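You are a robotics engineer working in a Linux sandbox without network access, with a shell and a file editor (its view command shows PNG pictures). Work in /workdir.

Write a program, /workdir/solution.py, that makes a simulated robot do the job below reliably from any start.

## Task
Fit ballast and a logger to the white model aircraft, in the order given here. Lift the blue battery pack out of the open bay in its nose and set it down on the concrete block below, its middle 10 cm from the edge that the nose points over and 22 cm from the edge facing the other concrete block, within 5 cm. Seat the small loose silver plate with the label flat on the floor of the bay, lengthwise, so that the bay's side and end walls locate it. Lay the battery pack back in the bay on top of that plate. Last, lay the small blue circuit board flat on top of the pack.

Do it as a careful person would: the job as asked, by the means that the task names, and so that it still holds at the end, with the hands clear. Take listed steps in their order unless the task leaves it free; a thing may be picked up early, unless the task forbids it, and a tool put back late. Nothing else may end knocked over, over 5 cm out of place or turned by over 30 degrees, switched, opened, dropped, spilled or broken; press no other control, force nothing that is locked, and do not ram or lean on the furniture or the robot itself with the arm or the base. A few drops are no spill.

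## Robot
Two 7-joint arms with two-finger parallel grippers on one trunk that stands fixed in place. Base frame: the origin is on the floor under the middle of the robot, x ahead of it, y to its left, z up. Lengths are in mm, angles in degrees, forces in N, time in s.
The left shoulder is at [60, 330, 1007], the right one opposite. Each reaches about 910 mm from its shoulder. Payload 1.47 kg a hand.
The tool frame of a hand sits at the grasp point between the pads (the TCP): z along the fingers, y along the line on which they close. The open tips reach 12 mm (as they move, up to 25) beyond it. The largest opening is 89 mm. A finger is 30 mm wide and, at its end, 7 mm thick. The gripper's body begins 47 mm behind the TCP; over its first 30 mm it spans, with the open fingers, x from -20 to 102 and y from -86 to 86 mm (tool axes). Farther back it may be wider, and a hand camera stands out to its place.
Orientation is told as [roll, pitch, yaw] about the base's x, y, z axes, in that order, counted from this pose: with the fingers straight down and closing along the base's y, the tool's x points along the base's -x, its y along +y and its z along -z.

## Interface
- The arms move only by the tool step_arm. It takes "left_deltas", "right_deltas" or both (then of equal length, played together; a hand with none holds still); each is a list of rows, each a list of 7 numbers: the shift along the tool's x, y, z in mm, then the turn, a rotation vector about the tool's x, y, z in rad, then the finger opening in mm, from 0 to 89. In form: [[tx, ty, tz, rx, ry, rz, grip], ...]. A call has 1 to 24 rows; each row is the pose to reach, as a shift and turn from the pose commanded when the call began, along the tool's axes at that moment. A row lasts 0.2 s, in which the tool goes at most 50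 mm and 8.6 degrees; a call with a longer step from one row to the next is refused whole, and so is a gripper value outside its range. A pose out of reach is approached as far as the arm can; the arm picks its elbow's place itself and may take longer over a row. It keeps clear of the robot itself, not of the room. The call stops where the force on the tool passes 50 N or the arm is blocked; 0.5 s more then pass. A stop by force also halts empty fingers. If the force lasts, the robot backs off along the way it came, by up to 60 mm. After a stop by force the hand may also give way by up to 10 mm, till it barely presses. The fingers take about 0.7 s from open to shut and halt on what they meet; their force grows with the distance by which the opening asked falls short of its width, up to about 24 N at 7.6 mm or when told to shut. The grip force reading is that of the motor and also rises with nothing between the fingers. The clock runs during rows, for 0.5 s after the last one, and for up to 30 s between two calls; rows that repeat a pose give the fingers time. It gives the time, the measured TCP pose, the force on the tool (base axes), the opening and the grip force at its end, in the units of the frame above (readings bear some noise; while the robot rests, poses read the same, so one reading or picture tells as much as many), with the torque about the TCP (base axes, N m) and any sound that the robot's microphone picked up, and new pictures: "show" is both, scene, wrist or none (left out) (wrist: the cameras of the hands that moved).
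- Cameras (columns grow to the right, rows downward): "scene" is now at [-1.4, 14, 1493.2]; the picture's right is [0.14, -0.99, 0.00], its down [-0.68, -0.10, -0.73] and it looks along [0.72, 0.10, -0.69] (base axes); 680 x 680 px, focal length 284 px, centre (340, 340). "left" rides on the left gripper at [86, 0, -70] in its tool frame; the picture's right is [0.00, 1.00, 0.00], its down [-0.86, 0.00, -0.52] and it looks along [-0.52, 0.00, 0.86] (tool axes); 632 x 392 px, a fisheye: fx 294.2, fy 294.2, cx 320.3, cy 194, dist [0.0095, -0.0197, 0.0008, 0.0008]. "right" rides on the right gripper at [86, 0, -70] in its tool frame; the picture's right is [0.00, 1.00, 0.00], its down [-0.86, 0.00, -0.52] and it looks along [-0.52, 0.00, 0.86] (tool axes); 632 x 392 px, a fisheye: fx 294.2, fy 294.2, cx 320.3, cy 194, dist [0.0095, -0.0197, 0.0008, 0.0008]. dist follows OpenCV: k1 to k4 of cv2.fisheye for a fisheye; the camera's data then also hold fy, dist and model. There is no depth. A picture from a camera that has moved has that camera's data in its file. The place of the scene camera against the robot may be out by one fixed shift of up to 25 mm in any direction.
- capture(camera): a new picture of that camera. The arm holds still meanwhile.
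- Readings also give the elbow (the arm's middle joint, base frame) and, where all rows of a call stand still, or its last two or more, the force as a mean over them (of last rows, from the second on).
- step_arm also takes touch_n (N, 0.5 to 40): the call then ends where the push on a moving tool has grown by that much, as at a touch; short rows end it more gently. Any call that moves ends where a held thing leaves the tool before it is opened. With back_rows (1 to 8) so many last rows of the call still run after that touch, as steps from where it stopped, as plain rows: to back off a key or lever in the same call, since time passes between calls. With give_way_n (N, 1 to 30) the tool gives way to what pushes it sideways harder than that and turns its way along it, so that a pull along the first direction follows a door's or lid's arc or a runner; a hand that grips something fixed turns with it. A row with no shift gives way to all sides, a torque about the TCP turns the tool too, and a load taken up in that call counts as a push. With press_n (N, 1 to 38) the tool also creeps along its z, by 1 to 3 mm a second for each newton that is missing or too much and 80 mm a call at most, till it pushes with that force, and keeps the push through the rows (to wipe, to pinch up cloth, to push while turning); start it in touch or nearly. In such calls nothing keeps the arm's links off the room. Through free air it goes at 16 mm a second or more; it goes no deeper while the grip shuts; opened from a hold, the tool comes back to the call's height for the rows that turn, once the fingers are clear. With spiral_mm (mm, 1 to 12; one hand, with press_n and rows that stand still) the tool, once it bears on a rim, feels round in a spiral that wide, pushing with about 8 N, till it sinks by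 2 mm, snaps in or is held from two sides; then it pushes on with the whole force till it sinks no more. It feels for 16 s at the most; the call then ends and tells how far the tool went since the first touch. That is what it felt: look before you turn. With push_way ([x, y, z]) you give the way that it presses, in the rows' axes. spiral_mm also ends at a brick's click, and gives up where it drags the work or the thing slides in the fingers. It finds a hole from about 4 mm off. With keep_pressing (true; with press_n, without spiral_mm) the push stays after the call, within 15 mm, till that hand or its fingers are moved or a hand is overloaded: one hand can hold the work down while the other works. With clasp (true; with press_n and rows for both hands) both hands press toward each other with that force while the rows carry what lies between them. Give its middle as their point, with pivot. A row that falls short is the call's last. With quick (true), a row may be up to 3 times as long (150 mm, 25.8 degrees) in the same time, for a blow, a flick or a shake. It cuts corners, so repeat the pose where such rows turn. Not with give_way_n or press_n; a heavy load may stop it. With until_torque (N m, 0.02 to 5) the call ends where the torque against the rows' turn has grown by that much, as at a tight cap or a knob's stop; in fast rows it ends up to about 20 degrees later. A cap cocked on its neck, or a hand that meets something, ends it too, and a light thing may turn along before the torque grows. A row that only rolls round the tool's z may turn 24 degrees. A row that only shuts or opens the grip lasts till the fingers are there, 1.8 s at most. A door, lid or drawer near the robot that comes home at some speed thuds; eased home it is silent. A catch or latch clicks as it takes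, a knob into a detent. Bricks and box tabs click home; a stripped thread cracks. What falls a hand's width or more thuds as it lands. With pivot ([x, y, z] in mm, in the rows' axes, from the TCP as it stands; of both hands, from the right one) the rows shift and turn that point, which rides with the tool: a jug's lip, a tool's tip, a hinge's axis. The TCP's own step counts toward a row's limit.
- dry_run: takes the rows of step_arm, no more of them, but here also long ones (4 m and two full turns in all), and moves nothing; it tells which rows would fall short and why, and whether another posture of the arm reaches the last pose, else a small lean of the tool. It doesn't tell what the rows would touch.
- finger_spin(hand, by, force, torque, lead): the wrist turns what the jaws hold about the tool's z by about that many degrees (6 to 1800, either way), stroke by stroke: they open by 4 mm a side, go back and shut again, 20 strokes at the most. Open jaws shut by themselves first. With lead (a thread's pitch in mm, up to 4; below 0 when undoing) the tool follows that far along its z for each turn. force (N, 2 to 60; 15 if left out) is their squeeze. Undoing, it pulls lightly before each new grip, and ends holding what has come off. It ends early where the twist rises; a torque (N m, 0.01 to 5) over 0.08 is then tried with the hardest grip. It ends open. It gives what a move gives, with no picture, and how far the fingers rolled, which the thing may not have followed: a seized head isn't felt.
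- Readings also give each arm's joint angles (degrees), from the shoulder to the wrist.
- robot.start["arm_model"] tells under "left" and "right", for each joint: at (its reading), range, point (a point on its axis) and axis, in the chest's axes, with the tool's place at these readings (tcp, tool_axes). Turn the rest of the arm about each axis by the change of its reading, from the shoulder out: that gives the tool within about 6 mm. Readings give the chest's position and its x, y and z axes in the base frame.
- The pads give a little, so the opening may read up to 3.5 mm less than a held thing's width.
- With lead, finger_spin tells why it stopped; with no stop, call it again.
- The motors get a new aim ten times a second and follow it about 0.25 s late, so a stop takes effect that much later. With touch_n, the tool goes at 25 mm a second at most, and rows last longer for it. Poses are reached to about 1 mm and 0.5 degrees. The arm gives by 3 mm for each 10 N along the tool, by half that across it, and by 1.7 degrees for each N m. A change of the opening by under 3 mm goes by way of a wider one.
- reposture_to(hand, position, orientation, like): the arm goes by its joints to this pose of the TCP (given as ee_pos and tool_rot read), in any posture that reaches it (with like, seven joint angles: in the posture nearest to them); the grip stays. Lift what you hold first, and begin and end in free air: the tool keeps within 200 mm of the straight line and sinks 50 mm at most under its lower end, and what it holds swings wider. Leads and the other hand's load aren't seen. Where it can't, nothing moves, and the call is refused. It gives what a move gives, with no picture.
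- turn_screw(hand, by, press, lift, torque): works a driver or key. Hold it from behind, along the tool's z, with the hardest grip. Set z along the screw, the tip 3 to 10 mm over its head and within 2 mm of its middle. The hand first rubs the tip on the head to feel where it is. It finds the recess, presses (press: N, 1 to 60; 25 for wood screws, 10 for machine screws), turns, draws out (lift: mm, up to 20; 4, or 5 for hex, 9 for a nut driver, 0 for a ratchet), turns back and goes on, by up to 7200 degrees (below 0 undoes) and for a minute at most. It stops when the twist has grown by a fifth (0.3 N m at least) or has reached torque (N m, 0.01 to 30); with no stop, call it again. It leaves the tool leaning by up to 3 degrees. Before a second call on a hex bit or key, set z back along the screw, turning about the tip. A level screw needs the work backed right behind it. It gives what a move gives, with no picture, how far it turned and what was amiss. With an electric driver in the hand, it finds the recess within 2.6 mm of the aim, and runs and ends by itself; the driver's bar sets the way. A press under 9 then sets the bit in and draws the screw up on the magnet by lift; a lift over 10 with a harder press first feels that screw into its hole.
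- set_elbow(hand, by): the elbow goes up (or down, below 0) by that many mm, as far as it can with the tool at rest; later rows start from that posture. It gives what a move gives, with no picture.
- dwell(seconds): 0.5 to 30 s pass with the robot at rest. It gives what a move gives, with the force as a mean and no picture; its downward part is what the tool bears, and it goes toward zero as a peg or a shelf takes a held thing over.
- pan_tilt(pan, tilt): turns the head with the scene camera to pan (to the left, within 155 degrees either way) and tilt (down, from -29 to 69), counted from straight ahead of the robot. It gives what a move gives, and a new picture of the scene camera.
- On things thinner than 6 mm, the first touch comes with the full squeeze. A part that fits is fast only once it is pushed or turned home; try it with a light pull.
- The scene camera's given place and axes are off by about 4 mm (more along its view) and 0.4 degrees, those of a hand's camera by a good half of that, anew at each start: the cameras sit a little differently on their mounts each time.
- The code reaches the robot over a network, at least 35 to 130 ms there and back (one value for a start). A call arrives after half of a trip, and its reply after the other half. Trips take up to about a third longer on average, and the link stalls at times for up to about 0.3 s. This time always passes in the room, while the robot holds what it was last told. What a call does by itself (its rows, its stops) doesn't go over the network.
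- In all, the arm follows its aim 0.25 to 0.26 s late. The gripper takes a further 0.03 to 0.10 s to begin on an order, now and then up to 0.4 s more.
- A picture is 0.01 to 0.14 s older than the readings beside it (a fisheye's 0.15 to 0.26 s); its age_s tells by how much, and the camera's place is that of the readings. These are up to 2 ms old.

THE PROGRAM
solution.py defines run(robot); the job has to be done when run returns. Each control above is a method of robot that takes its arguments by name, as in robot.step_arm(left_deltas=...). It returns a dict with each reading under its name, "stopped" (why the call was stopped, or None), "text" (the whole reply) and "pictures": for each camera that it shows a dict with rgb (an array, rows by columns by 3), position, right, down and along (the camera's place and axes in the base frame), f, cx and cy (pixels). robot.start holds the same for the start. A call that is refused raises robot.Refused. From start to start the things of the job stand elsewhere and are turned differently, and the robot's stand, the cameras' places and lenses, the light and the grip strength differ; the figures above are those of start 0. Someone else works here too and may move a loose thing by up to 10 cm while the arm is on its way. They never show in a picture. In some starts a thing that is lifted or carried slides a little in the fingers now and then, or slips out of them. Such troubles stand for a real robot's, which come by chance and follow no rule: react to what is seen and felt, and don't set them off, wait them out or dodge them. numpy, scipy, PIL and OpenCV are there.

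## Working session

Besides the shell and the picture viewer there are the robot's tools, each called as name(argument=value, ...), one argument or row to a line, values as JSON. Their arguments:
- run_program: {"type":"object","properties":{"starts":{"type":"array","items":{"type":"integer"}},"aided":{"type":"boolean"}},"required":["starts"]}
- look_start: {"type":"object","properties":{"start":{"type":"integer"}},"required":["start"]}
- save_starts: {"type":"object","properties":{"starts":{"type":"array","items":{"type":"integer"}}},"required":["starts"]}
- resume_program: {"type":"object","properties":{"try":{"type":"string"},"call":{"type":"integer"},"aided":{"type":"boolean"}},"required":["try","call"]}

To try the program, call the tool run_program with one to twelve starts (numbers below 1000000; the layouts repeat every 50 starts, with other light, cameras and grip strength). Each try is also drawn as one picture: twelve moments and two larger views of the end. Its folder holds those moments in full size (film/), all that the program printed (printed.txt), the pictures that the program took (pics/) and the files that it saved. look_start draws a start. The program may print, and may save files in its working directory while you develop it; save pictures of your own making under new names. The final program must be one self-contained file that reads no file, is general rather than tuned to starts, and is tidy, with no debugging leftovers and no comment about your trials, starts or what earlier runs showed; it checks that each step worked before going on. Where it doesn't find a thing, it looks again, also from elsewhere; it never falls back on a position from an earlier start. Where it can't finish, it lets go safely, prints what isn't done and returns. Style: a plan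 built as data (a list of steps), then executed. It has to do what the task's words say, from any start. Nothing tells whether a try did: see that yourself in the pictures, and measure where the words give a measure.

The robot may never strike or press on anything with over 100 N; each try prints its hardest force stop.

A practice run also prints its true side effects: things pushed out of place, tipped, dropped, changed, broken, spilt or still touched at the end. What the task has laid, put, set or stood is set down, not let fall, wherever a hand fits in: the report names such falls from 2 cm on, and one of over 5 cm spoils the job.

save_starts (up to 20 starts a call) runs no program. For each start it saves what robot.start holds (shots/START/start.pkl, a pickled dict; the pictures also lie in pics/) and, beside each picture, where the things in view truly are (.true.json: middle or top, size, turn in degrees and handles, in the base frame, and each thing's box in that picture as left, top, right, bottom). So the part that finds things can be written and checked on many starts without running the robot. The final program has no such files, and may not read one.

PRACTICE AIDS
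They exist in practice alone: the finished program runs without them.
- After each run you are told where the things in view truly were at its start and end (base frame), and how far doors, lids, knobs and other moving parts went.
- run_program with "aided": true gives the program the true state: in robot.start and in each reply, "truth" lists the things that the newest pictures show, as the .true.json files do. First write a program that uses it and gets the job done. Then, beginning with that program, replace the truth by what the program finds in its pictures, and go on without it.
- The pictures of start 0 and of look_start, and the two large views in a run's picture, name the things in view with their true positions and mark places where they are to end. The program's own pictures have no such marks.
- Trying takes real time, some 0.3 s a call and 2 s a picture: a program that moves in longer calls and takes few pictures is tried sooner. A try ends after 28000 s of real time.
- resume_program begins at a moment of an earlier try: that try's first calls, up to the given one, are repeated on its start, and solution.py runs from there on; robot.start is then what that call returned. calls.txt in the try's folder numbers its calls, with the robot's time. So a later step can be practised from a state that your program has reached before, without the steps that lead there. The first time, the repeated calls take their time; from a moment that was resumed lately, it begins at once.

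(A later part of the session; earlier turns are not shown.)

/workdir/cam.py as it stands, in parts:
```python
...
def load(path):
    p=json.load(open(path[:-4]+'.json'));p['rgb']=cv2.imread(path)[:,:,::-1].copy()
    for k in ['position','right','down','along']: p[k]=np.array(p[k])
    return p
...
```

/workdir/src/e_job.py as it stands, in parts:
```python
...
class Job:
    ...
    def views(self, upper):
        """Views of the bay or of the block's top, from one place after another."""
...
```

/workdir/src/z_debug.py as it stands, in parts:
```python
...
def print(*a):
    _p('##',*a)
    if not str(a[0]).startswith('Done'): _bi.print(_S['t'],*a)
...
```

run_program(
  starts=[12,10,14,20,25,15,32,6,16,24,22,1],
  aided=true,
)

```text
start 12: the program ran to its end; ended at 232 s after 159 calls; force stops 0; side effects: none; picture: runs/007_start12/film.png
truly, at the start (base frame, mm): battery pack middle [699.0, 109.0, 1005.0], turned -124.0 degrees; concrete block top top [643.0, 21.0, 550.0], turned -135.0 degrees; shim middle [577.0, -15.0, 552.0], turned -28.0 degrees; aircraft battery bay top [699.0, 109.0, 994.0], turned -124.0 degrees; circuit board middle [653.0, -42.0, 554.0], turned 93.0 degrees; aircraft propeller middle [580.0, 198.0, 976.0], turned to -0.0 degrees (shut 0.0, open 360.0)
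truly, at the end (base frame, mm): battery pack middle [699.0, 110.0, 1009.0], turned -124.0 degrees; concrete block top top [643.0, 21.0, 550.0], turned -135.0 degrees; aircraft battery bay top [699.0, 109.0, 994.0], turned -124.0 degrees; circuit board middle [695.0, 112.0, 1025.0], turned 146.0 degrees; aircraft propeller middle [580.0, 198.0, 976.0], turned to -0.0 degrees (shut 0.0, open 360.0); right wing middle [669.0, -360.0, 979.0], turned to 0.0 degrees (shut -5.0, open 5.0)
truly, parts that move: aircraft propeller turns from 0 (shut) to 360 (open) degrees: -0 at the start, -0 to -0 on the way, -0 at the end; model aircraft slides from -6 (shut) to 6 (open) mm: -0 at the start, -0.1 to -0 on the way, -0.1 at the end; right wing turns from -5 (shut) to 5 (open) degrees: 0 at the start, 0 to 0 on the way, 0 at the end; blue cooling blower speed dial turns from 0 (shut) to 100 (open) degrees: 0 at the start, 0 to 0 on the way, 0 at the end
80.5 Setback: the fingers missed the plate
214.7 Setback: there is no way to grip the circuit board
216.7 Setback: there is no way to grip the circuit board
218.7 Setback: there is no way to grip the circuit board
220.7 Setback: there is no way to grip the circuit board
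222.6 Setback: there is no way to grip the circuit board
224.7 Setback: there is no way to grip the circuit board
226.7 Setback: there is no way to grip the circuit board
228.7 Setback: there is no way to grip the circuit board
232.0 Not done: lay the circuit board on the pack; get the hand clear

start 10: the program ran to its end; ended at 286 s after 187 calls; force stops 0; side effects: none; picture: runs/007_start10/film.png
truly, at the start (base frame, mm): battery pack middle [663.0, 74.0, 1005.0], turned -124.0 degrees; concrete block top top [608.0, -14.0, 550.0], turned -135.0 degrees; shim middle [556.0, -102.0, 552.0], turned -41.0 degrees; aircraft battery bay top [663.0, 74.0, 994.0], turned -124.0 degrees; circuit board middle [642.0, -78.0, 554.0], turned 39.0 degrees; aircraft propeller middle [544.0, 163.0, 976.0], turned to -0.0 degrees (shut 0.0, open 360.0)
truly, at the end (base frame, mm): battery pack middle [662.0, 74.0, 1009.0], turned -124.0 degrees; concrete block top top [608.0, -14.0, 550.0], turned -135.0 degrees; aircraft battery bay top [663.0, 74.0, 994.0], turned -124.0 degrees; circuit board middle [661.0, 76.0, 1025.0], turned -34.0 degrees; aircraft propeller middle [544.0, 163.0, 976.0], turned to -0.0 degrees (shut 0.0, open 360.0); right wing middle [634.0, -395.0, 979.0], turned to 0.0 degrees (shut -5.0, open 5.0)
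truly, parts that move: aircraft propeller turns from 0 (shut) to 360 (open) degrees: -0 at the start, -0 to -0 on the way, -0 at the end; model aircraft slides from -6 (shut) to 6 (open) mm: -0 at the start, -0.1 to -0 on the way, -0.1 at the end; right wing turns from -5 (shut) to 5 (open) degrees: 0 at the start, 0 to 0 on the way, 0 at the end; blue cooling blower speed dial turns from 0 (shut) to 100 (open) degrees: 0 at the start, 0 to 0 on the way, 0 at the end
94.8 Setback: the fingers missed the plate

start 14: the program ran to its end; ended at 211 s after 141 calls; force stops 0; side effects: none; picture: runs/007_start14/film.png
truly, at the start (base frame, mm): battery pack middle [663.0, 74.0, 1005.0], turned -124.0 degrees; concrete block top top [608.0, -14.0, 550.0], turned -135.0 degrees; shim middle [504.0, -63.0, 552.0], turned -8.0 degrees; aircraft battery bay top [663.0, 74.0, 994.0], turned -124.0 degrees; circuit board middle [576.0, -131.0, 554.0], turned 18.0 degrees; aircraft propeller middle [544.0, 163.0, 976.0], turned to -0.0 degrees (shut 0.0, open 360.0); right wing middle [634.0, -395.0, 979.0], turned to 0.0 degrees (shut -5.0, open 5.0)
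truly, at the end (base frame, mm): battery pack middle [664.0, 73.0, 1009.0], turned -124.0 degrees; concrete block top top [608.0, -14.0, 550.0], turned -135.0 degrees; aircraft battery bay top [663.0, 74.0, 994.0], turned -124.0 degrees; circuit board middle [661.0, 75.0, 1025.0], turned -35.0 degrees; aircraft propeller middle [544.0, 163.0, 976.0], turned to -0.0 degrees (shut 0.0, open 360.0); right wing middle [634.0, -395.0, 979.0], turned to 0.0 degrees (shut -5.0, open 5.0)
truly, parts that move: aircraft propeller turns from 0 (shut) to 360 (open) degrees: -0 at the start, -0 to -0 on the way, -0 at the end; right wing turns from -5 (shut) to 5 (open) degrees: 0 at the start, 0 to 0 on the way, 0 at the end; model aircraft slides from -6 (shut) to 6 (open) mm: -0 at the start, -0.1 to -0 on the way, -0.1 at the end; blue cooling blower speed dial turns from 0 (shut) to 100 (open) degrees: 0 at the start, 0 to 0 on the way, 0 at the end

start 20: the program ran to its end; ended at 259 s after 169 calls; force stops 0; side effects: none; picture: runs/007_start20/film.png
truly, at the start (base frame, mm): battery pack middle [663.0, 74.0, 1005.0], turned -124.0 degrees; concrete block top top [608.0, -14.0, 550.0], turned -135.0 degrees; shim middle [520.0, -8.0, 552.0], turned 25.0 degrees; aircraft battery bay top [663.0, 74.0, 994.0], turned -124.0 degrees; circuit board middle [568.0, -46.0, 554.0], turned 100.0 degrees; aircraft propeller middle [544.0, 163.0, 976.0], turned to -0.0 degrees (shut 0.0, open 360.0); right wing middle [634.0, -395.0, 979.0], turned to 0.0 degrees (shut -5.0, open 5.0)
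truly, at the end (base frame, mm): battery pack middle [662.0, 74.0, 1009.0], turned -124.0 degrees; concrete block top top [608.0, -14.0, 550.0], turned -135.0 degrees; aircraft battery bay top [663.0, 74.0, 994.0], turned -124.0 degrees; circuit board middle [660.0, 77.0, 1025.0], turned 146.0 degrees; aircraft propeller middle [544.0, 163.0, 976.0], turned to -0.0 degrees (shut 0.0, open 360.0); right wing middle [634.0, -395.0, 979.0], turned to 0.0 degrees (shut -5.0, open 5.0)
truly, parts that move: aircraft propeller turns from 0 (shut) to 360 (open) degrees: -0 at the start, -0 to -0 on the way, -0 at the end; right wing turns from -5 (shut) to 5 (open) degrees: 0 at the start, 0 to 0 on the way, 0 at the end; model aircraft slides from -6 (shut) to 6 (open) mm: -0 at the start, -0.2 to -0 on the way, -0.1 at the end; blue cooling blower speed dial turns from 0 (shut) to 100 (open) degrees: 0 at the start, 0 to 0 on the way, 0 at the end
85.8 Setback: it slipped out of the fingers
158.1 Setback: it slipped out of the fingers
253.2 Setback: there is no way to grip the circuit board

start 25: the program ran to its end; ended at 196 s after 143 calls; force stops 0; side effects: photo bolt was pushed out of place; shim was dropped, not set down; picture: runs/007_start25/film.png
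truly, at the start (base frame, mm): battery pack middle [663.0, 74.0, 1005.0], turned -124.0 degrees; concrete block top top [608.0, -14.0, 550.0], turned -135.0 degrees; shim middle [561.0, -114.0, 552.0], turned -64.0 degrees; aircraft battery bay top [663.0, 74.0, 994.0], turned -124.0 degrees; circuit board middle [588.0, -51.0, 554.0], turned -28.0 degrees; aircraft propeller middle [544.0, 163.0, 976.0], turned to -0.0 degrees (shut 0.0, open 360.0); right wing middle [634.0, -396.0, 979.0], turned to 0.0 degrees (shut -5.0, open 5.0)
truly, at the end (base frame, mm): battery pack middle [661.0, 35.0, 561.0], turned -129.0 degrees; concrete block top top [608.0, -14.0, 550.0], turned -135.0 degrees; shim middle [612.0, 34.0, 552.0], turned -59.0 degrees; aircraft battery bay top [663.0, 74.0, 995.0], turned -124.0 degrees; circuit board middle [581.0, -80.0, 554.0], turned -65.0 degrees; aircraft propeller middle [544.0, 163.0, 976.0], turned to -0.0 degrees (shut 0.0, open 360.0); right wing middle [634.0, -396.0, 979.0], turned to 0.0 degrees (shut -5.0, open 5.0)
truly, parts that move: aircraft propeller turns from 0 (shut) to 360 (open) degrees: -0 at the start, -0 to -0 on the way, -0 at the end; right wing turns from -5 (shut) to 5 (open) degrees: 0 at the start, 0 to 0 on the way, 0 at the end; model aircraft slides from -6 (shut) to 6 (open) mm: -0 at the start, -0 to -0 on the way, 0 at the end; blue cooling blower speed dial turns from 0 (shut) to 100 (open) degrees: 0 at the start, 0 to 0 on the way, 0 at the end
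98.9 Setback: it slipped out of the fingers
110.6 Setback: the plate is no longer where it was
121.9 Setback: the plate is no longer where it was
132.6 Setback: the plate is no longer where it was
151.7 Setback: a finger came down on something beside the plate
167.3 Setback: the plate is no longer where it was
178.0 Setback: the plate is no longer where it was
192.4 Setback: the plate is no longer where it was
195.8 Not done: put the plate on the floor of the bay; press the plate home; lay the battery pack on the plate; lay the circuit board on the pack; get the hand clear

start 15: the program ran to its end; ended at 389 s after 227 calls; force stops 0; side effects: logger board is still touched; picture: runs/007_start15/film.png
truly, at the start (base frame, mm): battery pack middle [628.0, 39.0, 1005.0], turned -124.0 degrees; concrete block top top [573.0, -49.0, 550.0], turned -135.0 degrees; shim middle [590.0, 63.0, 552.0], turned 51.0 degrees; aircraft battery bay top [628.0, 39.0, 994.0], turned -124.0 degrees; circuit board middle [594.0, -100.0, 554.0], turned -143.0 degrees; aircraft propeller middle [509.0, 127.0, 976.0], turned to -0.0 degrees (shut 0.0, open 360.0)
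truly, at the end (base frame, mm): battery pack middle [628.0, 38.0, 1009.0], turned -124.0 degrees; aircraft battery bay top [628.0, 39.0, 994.0], turned -124.0 degrees; circuit board middle [519.0, -83.0, 608.0], turned 146.0 degrees; blue blower air hose middle [810.0, -260.0, 610.0]; blue cooling blower speed dial middle [692.0, -386.0, 585.0], turned to 0.0 degrees (shut 0.0, open 100.0); blue cooling blower middle [762.0, -377.0, 589.0], turned -111.0 degrees; aircraft propeller middle [509.0, 127.0, 976.0], turned to -0.0 degrees (shut 0.0, open 360.0); right wing middle [599.0, -431.0, 979.0], turned to 0.0 degrees (shut -5.0, open 5.0)
truly, parts that move: aircraft propeller turns from 0 (shut) to 360 (open) degrees: -0 at the start, -0 to -0 on the way, -0 at the end; right wing turns from -5 (shut) to 5 (open) degrees: 0 at the start, 0 to 0 on the way, 0 at the end; model aircraft slides from -6 (shut) to 6 (open) mm: -0 at the start, -0.1 to -0 on the way, -0.1 at the end; blue cooling blower speed dial turns from 0 (shut) to 100 (open) degrees: 0 at the start, 0 to 0 on the way, 0 at the end
177.0 Setback: the circuit board is no longer where it was
209.4 Setback: the circuit board does not sit in the fingers as it should
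222.3 Setback: the circuit board does not sit in the fingers as it should
235.1 Setback: the circuit board does not sit in the fingers as it should
248.0 Setback: the circuit board does not sit in the fingers as it should
260.8 Setback: the circuit board does not sit in the fingers as it should
273.8 Setback: the circuit board does not sit in the fingers as it should
286.6 Setback: the circuit board does not sit in the fingers as it should
299.5 Setback: the circuit board does not sit in the fingers as it should
312.2 Setback: the circuit board does not sit in the fingers as it should
325.1 Setback: the circuit board does not sit in the fingers as it should
337.9 Setback: the circuit board does not sit in the fingers as it should
350.6 Setback: the circuit board does not sit in the fingers as it should
363.5 Setback: the circuit board does not sit in the fingers as it should
376.3 Setback: the circuit board does not sit in the fingers as it should
389.1 Setback: the circuit board does not sit in the fingers as it should
389.1 Not done: lay the circuit board on the pack; get the hand clear

start 32: the program ran to its end; ended at 237 s after 165 calls; force stops 0; side effects: none; picture: runs/007_start32/film.png
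truly, at the start (base frame, mm): battery pack middle [628.0, 180.0, 1005.0], turned -124.0 degrees; concrete block top top [573.0, 92.0, 550.0], turned -135.0 degrees; shim middle [534.0, 4.0, 552.0], turned 170.0 degrees; aircraft battery bay top [628.0, 180.0, 994.0], turned -124.0 degrees; circuit board middle [518.0, 101.0, 554.0], turned 133.0 degrees; aircraft propeller middle [509.0, 269.0, 976.0], turned to -0.0 degrees (shut 0.0, open 360.0)
truly, at the end (base frame, mm): battery pack middle [627.0, 180.0, 1009.0], turned -124.0 degrees; concrete block top top [573.0, 92.0, 550.0], turned -135.0 degrees; aircraft battery bay top [628.0, 180.0, 994.0], turned -124.0 degrees; circuit board middle [626.0, 181.0, 1025.0], turned 146.0 degrees; aircraft propeller middle [509.0, 269.0, 976.0], turned to -0.0 degrees (shut 0.0, open 360.0); right aileron middle [490.0, -586.0, 966.0], turned to -0.1 degrees (shut -20.0, open 20.0); right wing middle [599.0, -289.0, 979.0], turned to 0.0 degrees (shut -5.0, open 5.0)
truly, parts that move: aircraft propeller turns from 0 (shut) to 360 (open) degrees: -0 at the start, -0 to -0 on the way, -0 at the end; right aileron turns from -20 (shut) to 20 (open) degrees: -0 at the start, -0.1 to -0 on the way, -0.1 at the end; model aircraft slides from -6 (shut) to 6 (open) mm: -0 at the start, -0.1 to -0 on the way, -0.1 at the end; right wing turns from -5 (shut) to 5 (open) degrees: 0 at the start, 0 to 0 on the way, 0 at the end; blue cooling blower speed dial turns from 0 (shut) to 100 (open) degrees: 0 at the start, 0 to 0 on the way, 0 at the end
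125.4 Setback: the fingers missed the plate
142.1 Setback: the fingers missed the plate

start 6: the program ran to its end; ended at 314 s after 224 calls; force stops 0; side effects: none; picture: runs/007_start6/film.png
truly, at the start (base frame, mm): battery pack middle [557.0, 109.0, 1005.0], turned -124.0 degrees; concrete block top top [502.0, 21.0, 550.0], turned -135.0 degrees; shim middle [416.0, 26.0, 552.0], turned -172.0 degrees; aircraft battery bay top [557.0, 109.0, 994.0], turned -124.0 degrees; circuit board middle [475.0, -105.0, 554.0], turned -96.0 degrees; right wing middle [528.0, -360.0, 979.0], turned to 0.0 degrees (shut -5.0, open 5.0); aircraft propeller middle [438.0, 198.0, 976.0], turned to -0.0 degrees (shut 0.0, open 360.0)
truly, at the end (base frame, mm): battery pack middle [557.0, 110.0, 1009.0], turned -124.0 degrees; concrete block top top [502.0, 21.0, 550.0], turned -135.0 degrees; aircraft battery bay top [557.0, 109.0, 994.0], turned -124.0 degrees; circuit board middle [554.0, 112.0, 1025.0], turned -34.0 degrees; aircraft propeller middle [438.0, 198.0, 976.0], turned to -0.0 degrees (shut 0.0, open 360.0); right wing middle [528.0, -360.0, 979.0], turned to 0.0 degrees (shut -5.0, open 5.0); right aileron middle [419.0, -657.0, 966.0], turned to -0.1 degrees (shut -20.0, open 20.0)
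truly, parts that move: right wing turns from -5 (shut) to 5 (open) degrees: 0 at the start, 0 to 0 on the way, 0 at the end; aircraft propeller turns from 0 (shut) to 360 (open) degrees: -0 at the start, -0 to -0 on the way, -0 at the end; right aileron turns from -20 (shut) to 20 (open) degrees: -0 at the start, -0.1 to -0 on the way, -0.1 at the end; model aircraft slides from -6 (shut) to 6 (open) mm: -0 at the start, -0.1 to -0 on the way, -0.1 at the end; blue cooling blower speed dial turns from 0 (shut) to 100 (open) degrees: 0 at the start, 0 to 0 on the way, 0 at the end
99.0 Setback: the plate did not come to rest at the right height
111.9 Setback: the plate did not come to rest at the right height
117.0 Setback: it slipped out of the fingers
133.0 Setback: the fingers missed the plate
147.8 Setback: the fingers missed the plate
178.2 Setback: the plate did not come to rest at the right height
227.0 Setback: the fingers missed the battery pack

start 16: the program ran to its end; ended at 123 s after 82 calls; force stops 0; side effects: none; picture: runs/007_start16/film.png
truly, at the start (base frame, mm): battery pack middle [557.0, 109.0, 1005.0], turned -124.0 degrees; concrete block top top [502.0, 21.0, 550.0], turned -135.0 degrees; shim middle [416.0, -38.0, 552.0], turned 127.0 degrees; aircraft battery bay top [557.0, 109.0, 994.0], turned -124.0 degrees; circuit board middle [479.0, -67.0, 554.0], turned -137.0 degrees; aircraft propeller middle [438.0, 198.0, 976.0], turned to -0.0 degrees (shut 0.0, open 360.0)
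truly, at the end (base frame, mm): battery pack middle [546.0, 67.0, 561.0], turned -124.0 degrees; concrete block top top [502.0, 21.0, 550.0], turned -135.0 degrees; shim middle [509.0, 128.0, 552.0], turned 60.0 degrees; aircraft battery bay top [557.0, 109.0, 995.0], turned -124.0 degrees; circuit board middle [479.0, -67.0, 554.0], turned -137.0 degrees; aircraft propeller middle [438.0, 198.0, 976.0], turned to -0.0 degrees (shut 0.0, open 360.0); right wing middle [528.0, -360.0, 979.0], turned to 0.0 degrees (shut -5.0, open 5.0); right aileron middle [419.0, -657.0, 966.0], turned to -0.0 degrees (shut -20.0, open 20.0)
truly, parts that move: aircraft propeller turns from 0 (shut) to 360 (open) degrees: -0 at the start, -0 to -0 on the way, -0 at the end; right wing turns from -5 (shut) to 5 (open) degrees: 0 at the start, 0 to 0 on the way, 0 at the end; right aileron turns from -20 (shut) to 20 (open) degrees: -0 at the start, -0 to -0 on the way, -0 at the end; model aircraft slides from -6 (shut) to 6 (open) mm: -0 at the start, -0 to -0 on the way, 0 at the end; blue cooling blower speed dial turns from 0 (shut) to 100 (open) degrees: 0 at the start, 0 to 0 on the way, 0 at the end
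32.2 Setback: it slipped out of the fingers
33.0 Setback: stopped in row 1 (left hand): the held thing left the tool; the commanded pose is now the measured one
94.2 Setback: it slipped out of the fingers
96.6 Setback: there is no way to grip the plate
99.9 Setback: there is no way to grip the plate
103.2 Setback: there is no way to grip the plate
106.6 Setback: there is no way to grip the plate
109.8 Setback: there is no way to grip the plate
113.0 Setback: there is no way to grip the plate
116.3 Setback: there is no way to grip the plate
123.0 Not done: put the plate on the floor of the bay; press the plate home; lay the battery pack on the plate; lay the circuit board on the pack; get the hand clear

start 24: the program ran to its end; ended at 235 s after 167 calls; force stops 0; side effects: none; picture: runs/007_start24/film.png
truly, at the start (base frame, mm): battery pack middle [557.0, 109.0, 1005.0], turned -124.0 degrees; concrete block top top [502.0, 21.0, 550.0], turned -135.0 degrees; shim middle [439.0, -11.0, 552.0], turned -61.0 degrees; aircraft battery bay top [557.0, 109.0, 994.0], turned -124.0 degrees; circuit board middle [492.0, -85.0, 554.0], turned 102.0 degrees; aircraft propeller middle [438.0, 198.0, 976.0], turned to -0.0 degrees (shut 0.0, open 360.0); right wing middle [528.0, -360.0, 979.0], turned to 0.0 degrees (shut -5.0, open 5.0)
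truly, at the end (base frame, mm): battery pack middle [547.0, 67.0, 561.0], turned -124.0 degrees; concrete block top top [502.0, 21.0, 550.0], turned -135.0 degrees; shim middle [556.0, 111.0, 997.0], turned -34.0 degrees; aircraft battery bay top [557.0, 109.0, 995.0], turned -124.0 degrees; circuit board middle [492.0, -85.0, 554.0], turned 102.0 degrees; aircraft propeller middle [438.0, 198.0, 976.0], turned to -0.0 degrees (shut 0.0, open 360.0); right wing middle [528.0, -360.0, 979.0], turned to 0.0 degrees (shut -5.0, open 5.0); right aileron middle [419.0, -657.0, 966.0], turned to -0.1 degrees (shut -20.0, open 20.0)
truly, parts that move: aircraft propeller turns from 0 (shut) to 360 (open) degrees: -0 at the start, -0 to -0 on the way, -0 at the end; right wing turns from -5 (shut) to 5 (open) degrees: 0 at the start, 0 to 0 on the way, 0 at the end; right aileron turns from -20 (shut) to 20 (open) degrees: -0 at the start, -0.1 to -0 on the way, -0.1 at the end; model aircraft slides from -6 (shut) to 6 (open) mm: -0 at the start, -0.2 to -0 on the way, 0 at the end; blue cooling blower speed dial turns from 0 (shut) to 100 (open) degrees: 0 at the start, 0 to 0 on the way, 0 at the end
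119.7 Setback: the fingers missed the plate
134.8 Setback: the fingers missed the plate
151.8 Setback: the fingers missed the plate
167.5 Setback: the fingers missed the plate
183.2 Setback: the fingers missed the plate
200.1 Setback: the fingers missed the plate
215.4 Setback: the fingers missed the plate
230.9 Setback: the fingers missed the plate
235.1 Not done: put the plate on the floor of the bay; press the plate home; lay the battery pack on the plate; lay the circuit board on the pack; get the hand clear

start 22: the program ran to its end; ended at 197 s after 122 calls; force stops 0; side effects: none; picture: runs/007_start22/film.png
truly, at the start (base frame, mm): battery pack middle [628.0, 109.0, 1005.0], turned -124.0 degrees; concrete block top top [573.0, 21.0, 550.0], turned -135.0 degrees; shim middle [508.0, -41.0, 552.0], turned 137.0 degrees; aircraft battery bay top [628.0, 109.0, 994.0], turned -124.0 degrees; circuit board middle [532.0, -8.0, 554.0], turned -55.0 degrees; right wing middle [599.0, -360.0, 979.0], turned to 0.0 degrees (shut -5.0, open 5.0); aircraft propeller middle [509.0, 198.0, 976.0], turned to -0.0 degrees (shut 0.0, open 360.0)
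truly, at the end (base frame, mm): battery pack middle [620.0, 63.0, 561.0], turned -124.0 degrees; concrete block top top [573.0, 21.0, 550.0], turned -135.0 degrees; shim middle [597.0, 121.0, 1005.0], turned -147.0 degrees; aircraft battery bay top [628.0, 109.0, 995.0], turned -124.0 degrees; circuit board middle [533.0, -8.0, 554.0], turned -55.0 degrees; aircraft propeller middle [509.0, 198.0, 976.0], turned to -0.0 degrees (shut 0.0, open 360.0); right wing middle [599.0, -360.0, 979.0], turned to 0.0 degrees (shut -5.0, open 5.0); right aileron middle [490.0, -657.0, 966.0], turned to -0.0 degrees (shut -20.0, open 20.0)
truly, parts that move: right wing turns from -5 (shut) to 5 (open) degrees: 0 at the start, 0 to 0 on the way, 0 at the end; aircraft propeller turns from 0 (shut) to 360 (open) degrees: -0 at the start, -0 to -0 on the way, -0 at the end; right aileron turns from -20 (shut) to 20 (open) degrees: -0 at the start, -0 to -0 on the way, -0 at the end; model aircraft slides from -6 (shut) to 6 (open) mm: -0 at the start, -0.1 to -0 on the way, 0 at the end; blue cooling blower speed dial turns from 0 (shut) to 100 (open) degrees: 0 at the start, 0 to 0 on the way, 0 at the end
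137.1 Setback: it slipped out of the fingers
150.3 Setback: there is no way to grip the plate
156.3 Setback: there is no way to grip the plate
159.7 Setback: there is no way to grip the plate
162.8 Setback: there is no way to grip the plate
166.1 Setback: there is no way to grip the plate
175.8 Setback: there is no way to grip the plate
188.2 Setback: there is no way to grip the plate
197.3 Not done: put the plate on the floor of the bay; press the plate home; lay the battery pack on the plate; lay the circuit board on the pack; get the hand clear

start 1: the program ran to its end; ended at 185 s after 124 calls; force stops 0; side effects: shim on the floor; picture: runs/007_start1/film.png
truly, at the start (base frame, mm): battery pack middle [663.0, 145.0, 1005.0], turned -124.0 degrees; concrete block top top [608.0, 57.0, 550.0], turned -135.0 degrees; shim middle [537.0, 32.0, 552.0], turned -97.0 degrees; aircraft battery bay top [663.0, 145.0, 994.0], turned -124.0 degrees; circuit board middle [576.0, -44.0, 554.0], turned 2.0 degrees; aircraft propeller middle [544.0, 234.0, 976.0], turned to -0.0 degrees (shut 0.0, open 360.0)
truly, at the end (base frame, mm): battery pack middle [656.0, 102.0, 561.0], turned -125.0 degrees; concrete block top top [608.0, 57.0, 550.0], turned -135.0 degrees; shim middle [334.0, -13.0, 2.0], turned 5.0 degrees; aircraft battery bay top [663.0, 145.0, 995.0], turned -124.0 degrees; circuit board middle [576.0, -44.0, 554.0], turned 2.0 degrees; aircraft propeller middle [544.0, 234.0, 976.0], turned to -0.0 degrees (shut 0.0, open 360.0); right wing middle [634.0, -325.0, 979.0], turned to 0.0 degrees (shut -5.0, open 5.0); right aileron middle [525.0, -622.0, 966.0], turned to -0.0 degrees (shut -20.0, open 20.0)
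truly, parts that move: aircraft propeller turns from 0 (shut) to 360 (open) degrees: -0 at the start, -0 to -0 on the way, -0 at the end; right aileron turns from -20 (shut) to 20 (open) degrees: -0 at the start, -0 to -0 on the way, -0 at the end; model aircraft slides from -6 (shut) to 6 (open) mm: -0 at the start, -0 to -0 on the way, 0 at the end; right wing turns from -5 (shut) to 5 (open) degrees: 0 at the start, 0 to 0 on the way, 0 at the end; blue cooling blower speed dial turns from 0 (shut) to 100 (open) degrees: 0 at the start, 0 to 0 on the way, 0 at the end
92.1 Setback: it slipped out of the fingers
116.0 Setback: it slipped out of the fingers
121.3 Setback: the arm fell short
129.6 Setback: there is no way to grip the plate
141.3 Setback: there is no way to grip the plate
152.8 Setback: there is no way to grip the plate
164.7 Setback: there is no way to grip the plate
176.2 Setback: there is no way to grip the plate
184.5 Not done: put the plate on the floor of the bay; press the plate home; lay the battery pack on the plate; lay the circuit board on the pack; get the hand clear
```

```bash
cd /workdir; cat > lg.sh <<'E'
# lg.sh folder t0 t1
awk -v a=$2 -v b=$3 '$1>=a && $1<=b' runs/$1/log.txt | grep -v "find_from_afar.*None s" | sed -E 's/ \[(-?[0-9]+, ){6}-?[0-9]+\]//; s/, /,/g; s/ +/ /g' | cut -c1-200
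E
for s in 20 25 16 22 1 6; do echo "=== $s"; grep -v "find_from_afar.*None s" runs/007_start$s/log.txt | grep -B5 -A0 "slipped out" | sed -E 's/ \[(-?[0-9]+, ){6}-?[0-9]+\]//; s/, /,/g; s/ +/ /g'| cut -c1-220; done
```

```text
=== 20
 78.5 . 52 l [510.5,-11.8,590.6] [0.0,4.8,-155.6] w 44.0 0.0 F [0.4,-0.6,-0.3] 
 81.6 . 53 l [510.0,-11.7,574.9] [0.0,4.8,-155.6] w 44.0 0.1 F [-0.6,0.6,0.7] T stopped in row 13 (left hand): touch
 82.4 . 54 l [509.9,-11.7,576.0] [0.0,4.8,-155.6] w 44.0 0.0 F [-0.5,0.0,0.6] 
 83.6 . 55 l [510.3,-12.3,577.6] [-0.1,4.9,-155.3] w 29.9 23.3 F [-0.5,-0.3,2.7] 
 85.8 . 56 l [509.7,-12.3,625.1] [-0.1,5.0,-155.3] w 0.2 19.3 F [-0.1,-0.3,-0.6] stopped in row 5 (left hand): the held thing left the tool
 85.8 ## Setback: it slipped out of the fingers
--
 154.8 . 100 l [659.2,74.8,1070.2] [-0.1,4.9,145.6] w 30.2 23.8 F [-0.5,-0.7,0.1] 
 155.6 . 101 l [659.6,75.7,1070.0] [-0.1,4.9,145.7] w 30.2 24.2 F [0.3,0.5,0.4] 
 156.6 . 102 l [659.6,75.7,1070.0] [-0.1,4.9,145.7] w 30.2 23.9 F [0.5,-0.7,-0.3] PIC 
 156.6 find check_hold v 19 plate [660.9,74.9,1043.3,-0.2,-0.4,145.5] s 0.86 m 0.93 true [661.0,74.0,1045.0] 145.0 2 ERR [-0.1 0.9 -1.7]
 158.1 . 103 l [659.9,75.4,1042.3] [0.1,5.6,145.8] w 0.0 19.3 F [0.1,-0.2,0.4] stopped in row 4 (left hand): the held thing left the tool
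 158.1 ## Setback: it slipped out of the fingers
=== 25
 96.3 . 63 l [659.3,75.9,1071.4] [0.0,5.2,145.5] w 30.1 27.5 F [0.0,0.6,-0.4] 
 97.0 . 64 l [659.2,76.3,1071.1] [0.0,5.3,145.5] w 30.1 28.0 F [-0.8,-0.2,-0.5] 
 98.0 . 65 l [659.2,76.3,1071.0] [0.0,5.3,145.5] w 30.1 27.8 F [-0.3,0.3,-0.9] PIC 
 98.0 find check_hold v 13 plate [661.2,74.8,1045.4,0.4,-0.7,-34.6] s 0.89 m 0.83 true [661.0,75.0,1046.0] -35.0 3 ERR [ 0.2 -0.2 -0.6]
 98.9 . 66 l [659.3,76.2,1071.5] [0.0,5.3,145.5] w 0.0 22.0 F [-0.2,-0.1,-0.4] stopped in row 1 (left hand): the held thing left the tool heard: thud
 98.9 ## Setback: it slipped out of the fingers
=== 16
 26.4 . 20 l [554.8,111.5,1045.6] [-0.2,9.7,145.4] w 44.1 0.1 F [0.5,-0.5,0.1] 
 27.2 . 21 l [554.0,111.6,1045.7] [-0.2,9.8,145.4] w 44.1 0.1 F [-0.5,0.1,-0.1] 
 29.7 . 22 l [553.0,112.1,1031.7] [-0.2,9.7,145.4] w 44.1 0.0 F [0.5,0.1,0.9] T 
 30.9 . 23 l [553.0,112.1,1031.7] [-0.2,9.7,145.4] w 29.9 27.4 F [-0.6,-0.5,0.3] 
 32.2 . 24 l [552.8,112.7,1070.8] [-0.3,9.7,145.4] w 0.0 16.9 F [0.6,0.2,0.1] 
 32.2 ## Setback: it slipped out of the fingers
--
 87.9 . 61 l [415.8,-37.4,575.0] [0.0,0.0,126.6] w 43.5 0.0 F [0.1,0.7,0.0] 
 89.1 . 62 l [415.7,-37.3,575.3] [0.0,0.0,126.6] w 29.9 27.4 F [-0.2,0.3,0.4] 
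 90.8 . 63 l [416.1,-36.0,624.9] [0.5,-0.1,126.6] w 29.9 27.3 F [0.1,0.1,-0.4] 
 92.0 . 64 l [418.4,-12.2,625.9] [0.4,0.0,145.5] w 29.9 27.6 F [0.3,0.8,-1.3] 
 94.2 . 65 l [421.3,-13.6,861.6] [0.2,0.6,145.8] w 0.0 23.0 F [0.1,-0.8,0.1] stopped in row 9 (left hand): the held thing left the tool heard: thud
 94.2 ## Setback: it slipped out of the fingers
=== 22
 128.7 . 82 l [482.0,-36.0,575.2] [0.2,0.1,131.3] w 29.9 28.1 F [-0.4,0.0,0.2] 
 130.3 . 83 l [481.9,-35.8,622.8] [0.2,0.0,131.2] w 29.9 28.0 F [0.1,0.6,-0.9] 
 131.6 . 84 l [489.0,-14.3,624.1] [0.2,0.1,145.4] w 29.9 27.8 F [1.3,-0.4,-0.7] 
 134.8 . 85 l [491.6,-15.9,1070.5] [0.1,-0.1,145.2] w 29.9 27.8 F [0.5,0.4,0.1] 
 137.1 . 86 l [591.8,133.2,1068.6] [0.3,0.0,145.2] w 0.1 20.0 F [0.1,-0.1,0.4] stopped in row 6 (left hand): the held thing left the tool
 137.1 ## Setback: it slipped out of the fingers
=== 1
 86.3 . 59 l [536.8,32.2,574.0] [0.2,-0.2,82.5] w 43.8 0.0 F [-0.4,-0.1,0.6] T stopped in row 13 (left hand): touch
 87.0 . 60 l [535.5,32.4,574.8] [0.2,-0.2,82.5] w 43.8 0.1 F [-0.3,0.5,0.0] 
 88.2 . 61 l [535.6,31.8,575.2] [0.2,-0.2,82.5] w 30.2 25.8 F [-0.2,-0.5,0.5] 
 89.7 . 62 l [535.7,33.9,623.3] [0.2,-0.2,82.5] w 30.2 25.6 F [-0.2,-0.1,0.0] 
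 92.1 . 63 l [525.7,23.1,623.5] [0.0,0.3,131.8] w 0.0 18.5 F [-0.1,-0.5,-0.4] stopped in row 10 (left hand): the held thing left the tool
 92.1 ## Setback: it slipped out of the fingers
--
 109.0 . 74 l [530.9,29.4,574.7] [-0.1,0.1,104.4] w 44.2 0.1 F [-0.1,0.5,-0.2] 
 110.4 . 75 l [531.0,29.9,575.1] [-0.1,0.0,104.5] w 30.0 26.2 F [0.4,-1.4,1.2] 
 112.0 . 76 l [531.4,29.2,625.3] [-0.2,0.1,104.4] w 30.0 25.9 F [-0.6,0.1,-0.6] 
 113.8 . 77 l [524.6,21.5,625.7] [-0.1,0.0,145.2] w 30.0 26.6 F [-0.2,0.3,-0.1] 
 116.0 . 78 l [521.4,22.2,862.2] [-0.1,1.1,145.8] w 0.0 20.7 F [-0.2,0.4,3.7] stopped in row 9 (left hand): the held thing left the tool heard: thud,thud
 116.0 ## Setback: it slipped out of the fingers
=== 6
 113.9 . 83 l [520.9,136.8,1069.1] [0.1,0.1,145.3] w 29.7 27.6 F [-0.3,-0.2,-0.3] 
 114.7 . 84 l [520.9,137.2,1083.8] [0.2,0.0,145.3] w 29.7 28.3 F [-0.3,-0.6,-1.2] 
 115.7 . 85 l [520.9,137.5,1084.1] [0.2,0.0,145.3] w 29.7 28.4 F [-0.1,-0.1,0.8] PIC 
 115.7 bay 15 [557.8,109.1,994.7,-0.0,-0.0,145.6] 0.76 true [557.0,109.0,995.0]
 117.0 . 86 l [520.7,137.3,1069.7] [0.2,0.0,145.3] w 0.3 18.9 F [-0.5,-0.7,-0.5] stopped in row 1 (left hand): the held thing left the tool
 117.0 ## Setback: it slipped out of the fingers
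```

```bash
cd /workdir; cat > hold.py <<'E'
import pickle,sys,glob,numpy as np
for d in sys.argv[1:]:
    print('==',d)
    for i,v in enumerate(pickle.load(open(d+'/views.pkl','rb'))):
        if v['load'] is None: continue
        T=np.linalg.inv(v['tool'])
        for n in('shim','battery pack','circuit board'):
            t=v['truth'].get(n)
            if t:
                p=T[:3,:3]@t['centre']+T[:3,3]
                if np.linalg.norm(p)<50: print(i,v['t'],n,np.round(p,1),t['tilt'],v['width'])
E
python3 hold.py runs/00[67]_*
```

```text
== runs/006_start0
6 39.3 battery pack [ 0.3  0.2 27.5] 15 29.8
7 45.8 battery pack [-0.6 -0.1 27.2] 0 29.8
8 51.9 battery pack [-0.1  0.1 27.3] 0 29.8
14 116.8 shim [ 1.5 -0.5 22.7] 0 30.1
15 120.3 shim [ 0.9  0.4 23.4] 0 30.1
19 170.4 battery pack [-0.4  0.  24.2] 0 30.2
23 216.3 circuit board [ 0.2  0.3 19.1] 0 40.1
== runs/007_start1
6 40.1 battery pack [ 1.2 -0.1 26.6] 15 30.1
7 46.5 battery pack [ 1.4  0.2 26.7] 0 30.1
8 53.2 battery pack [ 0.1  0.2 30.1] 14 30.1
9 57.5 battery pack [-0.3  0.5 29.5] 1 30.1
== runs/007_start10
6 41.7 battery pack [-2.  -0.5 28.4] 15 29.9
7 48.7 battery pack [-1.4 -0.4 28.3] 0 29.9
8 55.0 battery pack [-2.1  0.1 27.8] 15 29.9
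9 60.8 battery pack [-1.1 -0.1 28.1] 0 29.9
15 126.2 shim [ 0.5 -0.7 26.5] 0 30.1
16 130.0 shim [-0.2  0.1 27. ] 0 30.1
20 183.7 battery pack [-0.8  0.4 25.5] 0 30.0
24 223.2 circuit board [-0.6 -0.3 19.3] 15 60.1
25 229.8 circuit board [-1.  -0.3 18.8] 1 60.1
28 270.4 circuit board [ 0.9  0.1 21.4] 0 40.1
== runs/007_start12
6 42.0 battery pack [-0.8 -0.3 27.4] 15 30.0
7 49.2 battery pack [ 0.5  0.2 27.3] 0 30.0
13 108.3 shim [ 0.7  0.3 26.1] 0 29.9
14 112.0 shim [ 0.7 -0.5 25.8] 0 29.9
18 159.9 battery pack [-1.   0.3 25.6] 0 30.2
22 203.9 circuit board [-0.1  0.4 22.4] 0 40.0
== runs/007_start14
6 41.5 battery pack [-0.2  0.6 26.9] 15 30.1
7 48.3 battery pack [ 0.2 -0.5 26.6] 0 30.1
8 54.4 battery pack [-0.  -0.1 27.3] 15 30.1
9 59.9 battery pack [ 0.3 -0.1 27.4] 0 30.1
13 98.7 shim [-0.1 -0.2 25. ] 1 30.0
14 102.4 shim [-0.2 -0.3 25.6] 1 30.0
18 150.8 battery pack [ 0.8 -0.5 24.7] 0 30.3
22 194.8 circuit board [ 1.1 -0.2 21.2] 1 40.1
== runs/007_start15
6 43.4 battery pack [-0.3 -0.2 25.7] 15 29.9
7 52.2 battery pack [-0.4  0.2 24.9] 0 29.9
11 95.8 shim [-2.5 -0.2 25. ] 0 30.0
12 99.6 shim [-3.5 -0.  24.8] 0 30.0
16 151.1 battery pack [-1.5 -0.3 26. ] 0 30.2
22 202.4 circuit board [ 0.4  0.5 18.6] 20 59.8
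23 209.4 circuit board [ 0.7 -0.  18.9] 0 59.8
24 215.4 circuit board [ 0.4 -0.4 18.8] 20 59.8
25 222.3 circuit board [ 0.1 -0.2 18.6] 0 59.8
26 228.2 circuit board [ 0.3  0.3 19.3] 20 59.8
27 235.1 circuit board [ 0.7 -0.1 18.4] 0 59.8
28 241.0 circuit board [ 0.4 -0.1 18.4] 20 59.8
29 248.0 circuit board [ 0.3  0.5 18.9] 0 59.8
30 253.9 circuit board [ 0.8  0.1 18.9] 20 59.8
31 260.8 circuit board [ 0.2  0.2 18.7] 0 59.8
32 266.9 circuit board [ 1.  -0.4 18.2] 20 59.8
33 273.8 circuit board [ 0.5 -0.5 19. ] 0 59.8
34 279.7 circuit board [-0.4 -0.3 18.4] 20 59.8
35 286.6 circuit board [ 0.3  0.4 18.4] 0 59.8
36 292.7 circuit board [-0.3 -0.1 18.3] 20 59.8
37 299.5 circuit board [ 0.4 -0.  18.5] 0 59.8
38 305.4 circuit board [-0.5  0.1 18.2] 20 59.8
39 312.2 circuit board [-0.3 -0.2 18.3] 0 59.8
40 318.2 circuit board [-0.3  0.3 18.8] 20 59.8
41 325.1 circuit board [-0.1 -0.3 18.7] 0 59.8
42 331.1 circuit board [-0.1  0.1 18.6] 20 59.8
43 337.9 circuit board [ 0.2  0.3 18.2] 0 59.8
44 343.8 circuit board [ 0.1 -0.4 18.8] 20 59.8
45 350.6 circuit board [ 0.1 -0.1 18.9] 0 59.8
46 356.7 circuit board [ 0.2 -0.3 19.2] 20 59.8
47 363.5 circuit board [ 0.4 -0.2 18.9] 0 59.8
48 369.4 circuit board [-0.  -0.2 18.6] 20 59.8
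49 376.3 circuit board [ 0.  -0.1 18.9] 0 59.8
50 382.2 circuit board [-0.   0.5 18.4] 20 59.8
51 389.1 circuit board [ 0.6 -0.  18.5] 0 59.8
== runs/007_start16
8 52.1 battery pack [-1.3 -0.2 29.6] 15 30.0
9 60.8 battery pack [-1.8 -0.2 29.4] 1 30.0
== runs/007_start20
6 40.4 battery pack [-0.2 -0.1 27.2] 15 29.9
7 47.0 battery pack [-0.6 -0.1 26.3] 0 29.9
8 52.7 battery pack [-0.6 -0.2 27. ] 0 29.9
14 110.0 shim [ 0.4  0.3 19.2] 25 60.1
15 115.8 shim [ 0.3  0.1 19.8] 0 60.1
18 153.0 shim [-0.2 -0.1 25. ] 2 30.2
19 156.6 shim [-0.   0.7 25.1] 2 30.2
23 199.5 battery pack [-0.1 -0.5 23.7] 0 30.1
27 241.3 circuit board [ 2.   0.1 20.8] 0 39.7
== runs/007_start22
6 40.9 battery pack [-0.4  0.5 26.7] 15 29.9
7 47.9 battery pack [-0.7 -0.1 29.5] 0 29.9
8 53.5 battery pack [-0.8 -0.4 29.3] 0 29.9
12 93.1 shim [-0.2 -0.  18.9] 25 60.1
13 99.7 shim [ 0.   0.3 19.4] 0 60.1
== runs/007_start24
6 39.4 battery pack [-0.3 -0.  25.9] 15 30.2
7 45.8 battery pack [-0.7 -0.2 26.1] 0 30.2
8 52.3 battery pack [-0.4 -0.2 25.6] 0 30.2
12 92.0 shim [-0.8  0.3 23.4] 0 30.2
13 95.5 shim [-0.2 -0.2 23.7] 0 30.2
== runs/007_start25
6 40.2 battery pack [-2.2 -0.2 27.1] 15 29.8
7 47.0 battery pack [-2.3  0.1 28.1] 0 29.8
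8 52.9 battery pack [-2.3  0.5 27.7] 0 29.8
12 94.4 shim [-0.4 -0.1 24.5] 3 30.1
13 98.0 shim [-0.1  0.1 25.1] 3 30.1
== runs/007_start32
6 38.5 battery pack [-0.8 -0.  26.1] 15 29.9
7 45.1 battery pack [-0.1 -0.1 26.3] 0 29.9
8 51.1 battery pack [-1.2 -0.5 26.1] 15 29.9
9 56.6 battery pack [-0.1  0.2 26.2] 0 29.9
13 97.3 shim [-0.9 -0.8 23.8] 1 30.1
14 100.8 shim [-1.3  0.1 23.5] 1 30.1
22 182.6 battery pack [-0.2  0.  23.9] 0 30.1
26 221.8 circuit board [ 1.6 -0.  20.1] 0 40.0
== runs/007_start6
6 39.8 battery pack [-2.3  0.2 32. ] 14 30.1
7 47.1 battery pack [-2.4 -0.2 32.9] 1 30.1
11 89.6 shim [ 1.7  0.2 23.8] 1 29.7
12 93.2 shim [ 0.9  0.2 24.1] 1 29.7
13 102.7 shim [ 1.2 -0.3 24.7] 1 29.7
14 106.4 shim [ 1.9 -0.  24.1] 1 29.7
15 115.7 shim [ 1.2 -0.3 24.1] 0 29.7
22 169.0 shim [-2.2 -0.7 24.8] 12 30.1
23 172.6 shim [-2.4 -0.1 25. ] 12 30.1
24 181.9 shim [-2. -0. 25.] 12 30.1
25 185.4 shim [-2.3 -0.2 24.6] 6 30.1
31 255.4 battery pack [-3.1 -0.4 29.6] 0 29.9
35 298.5 circuit board [ 0.5 -0.6 20.4] 1 40.0
```

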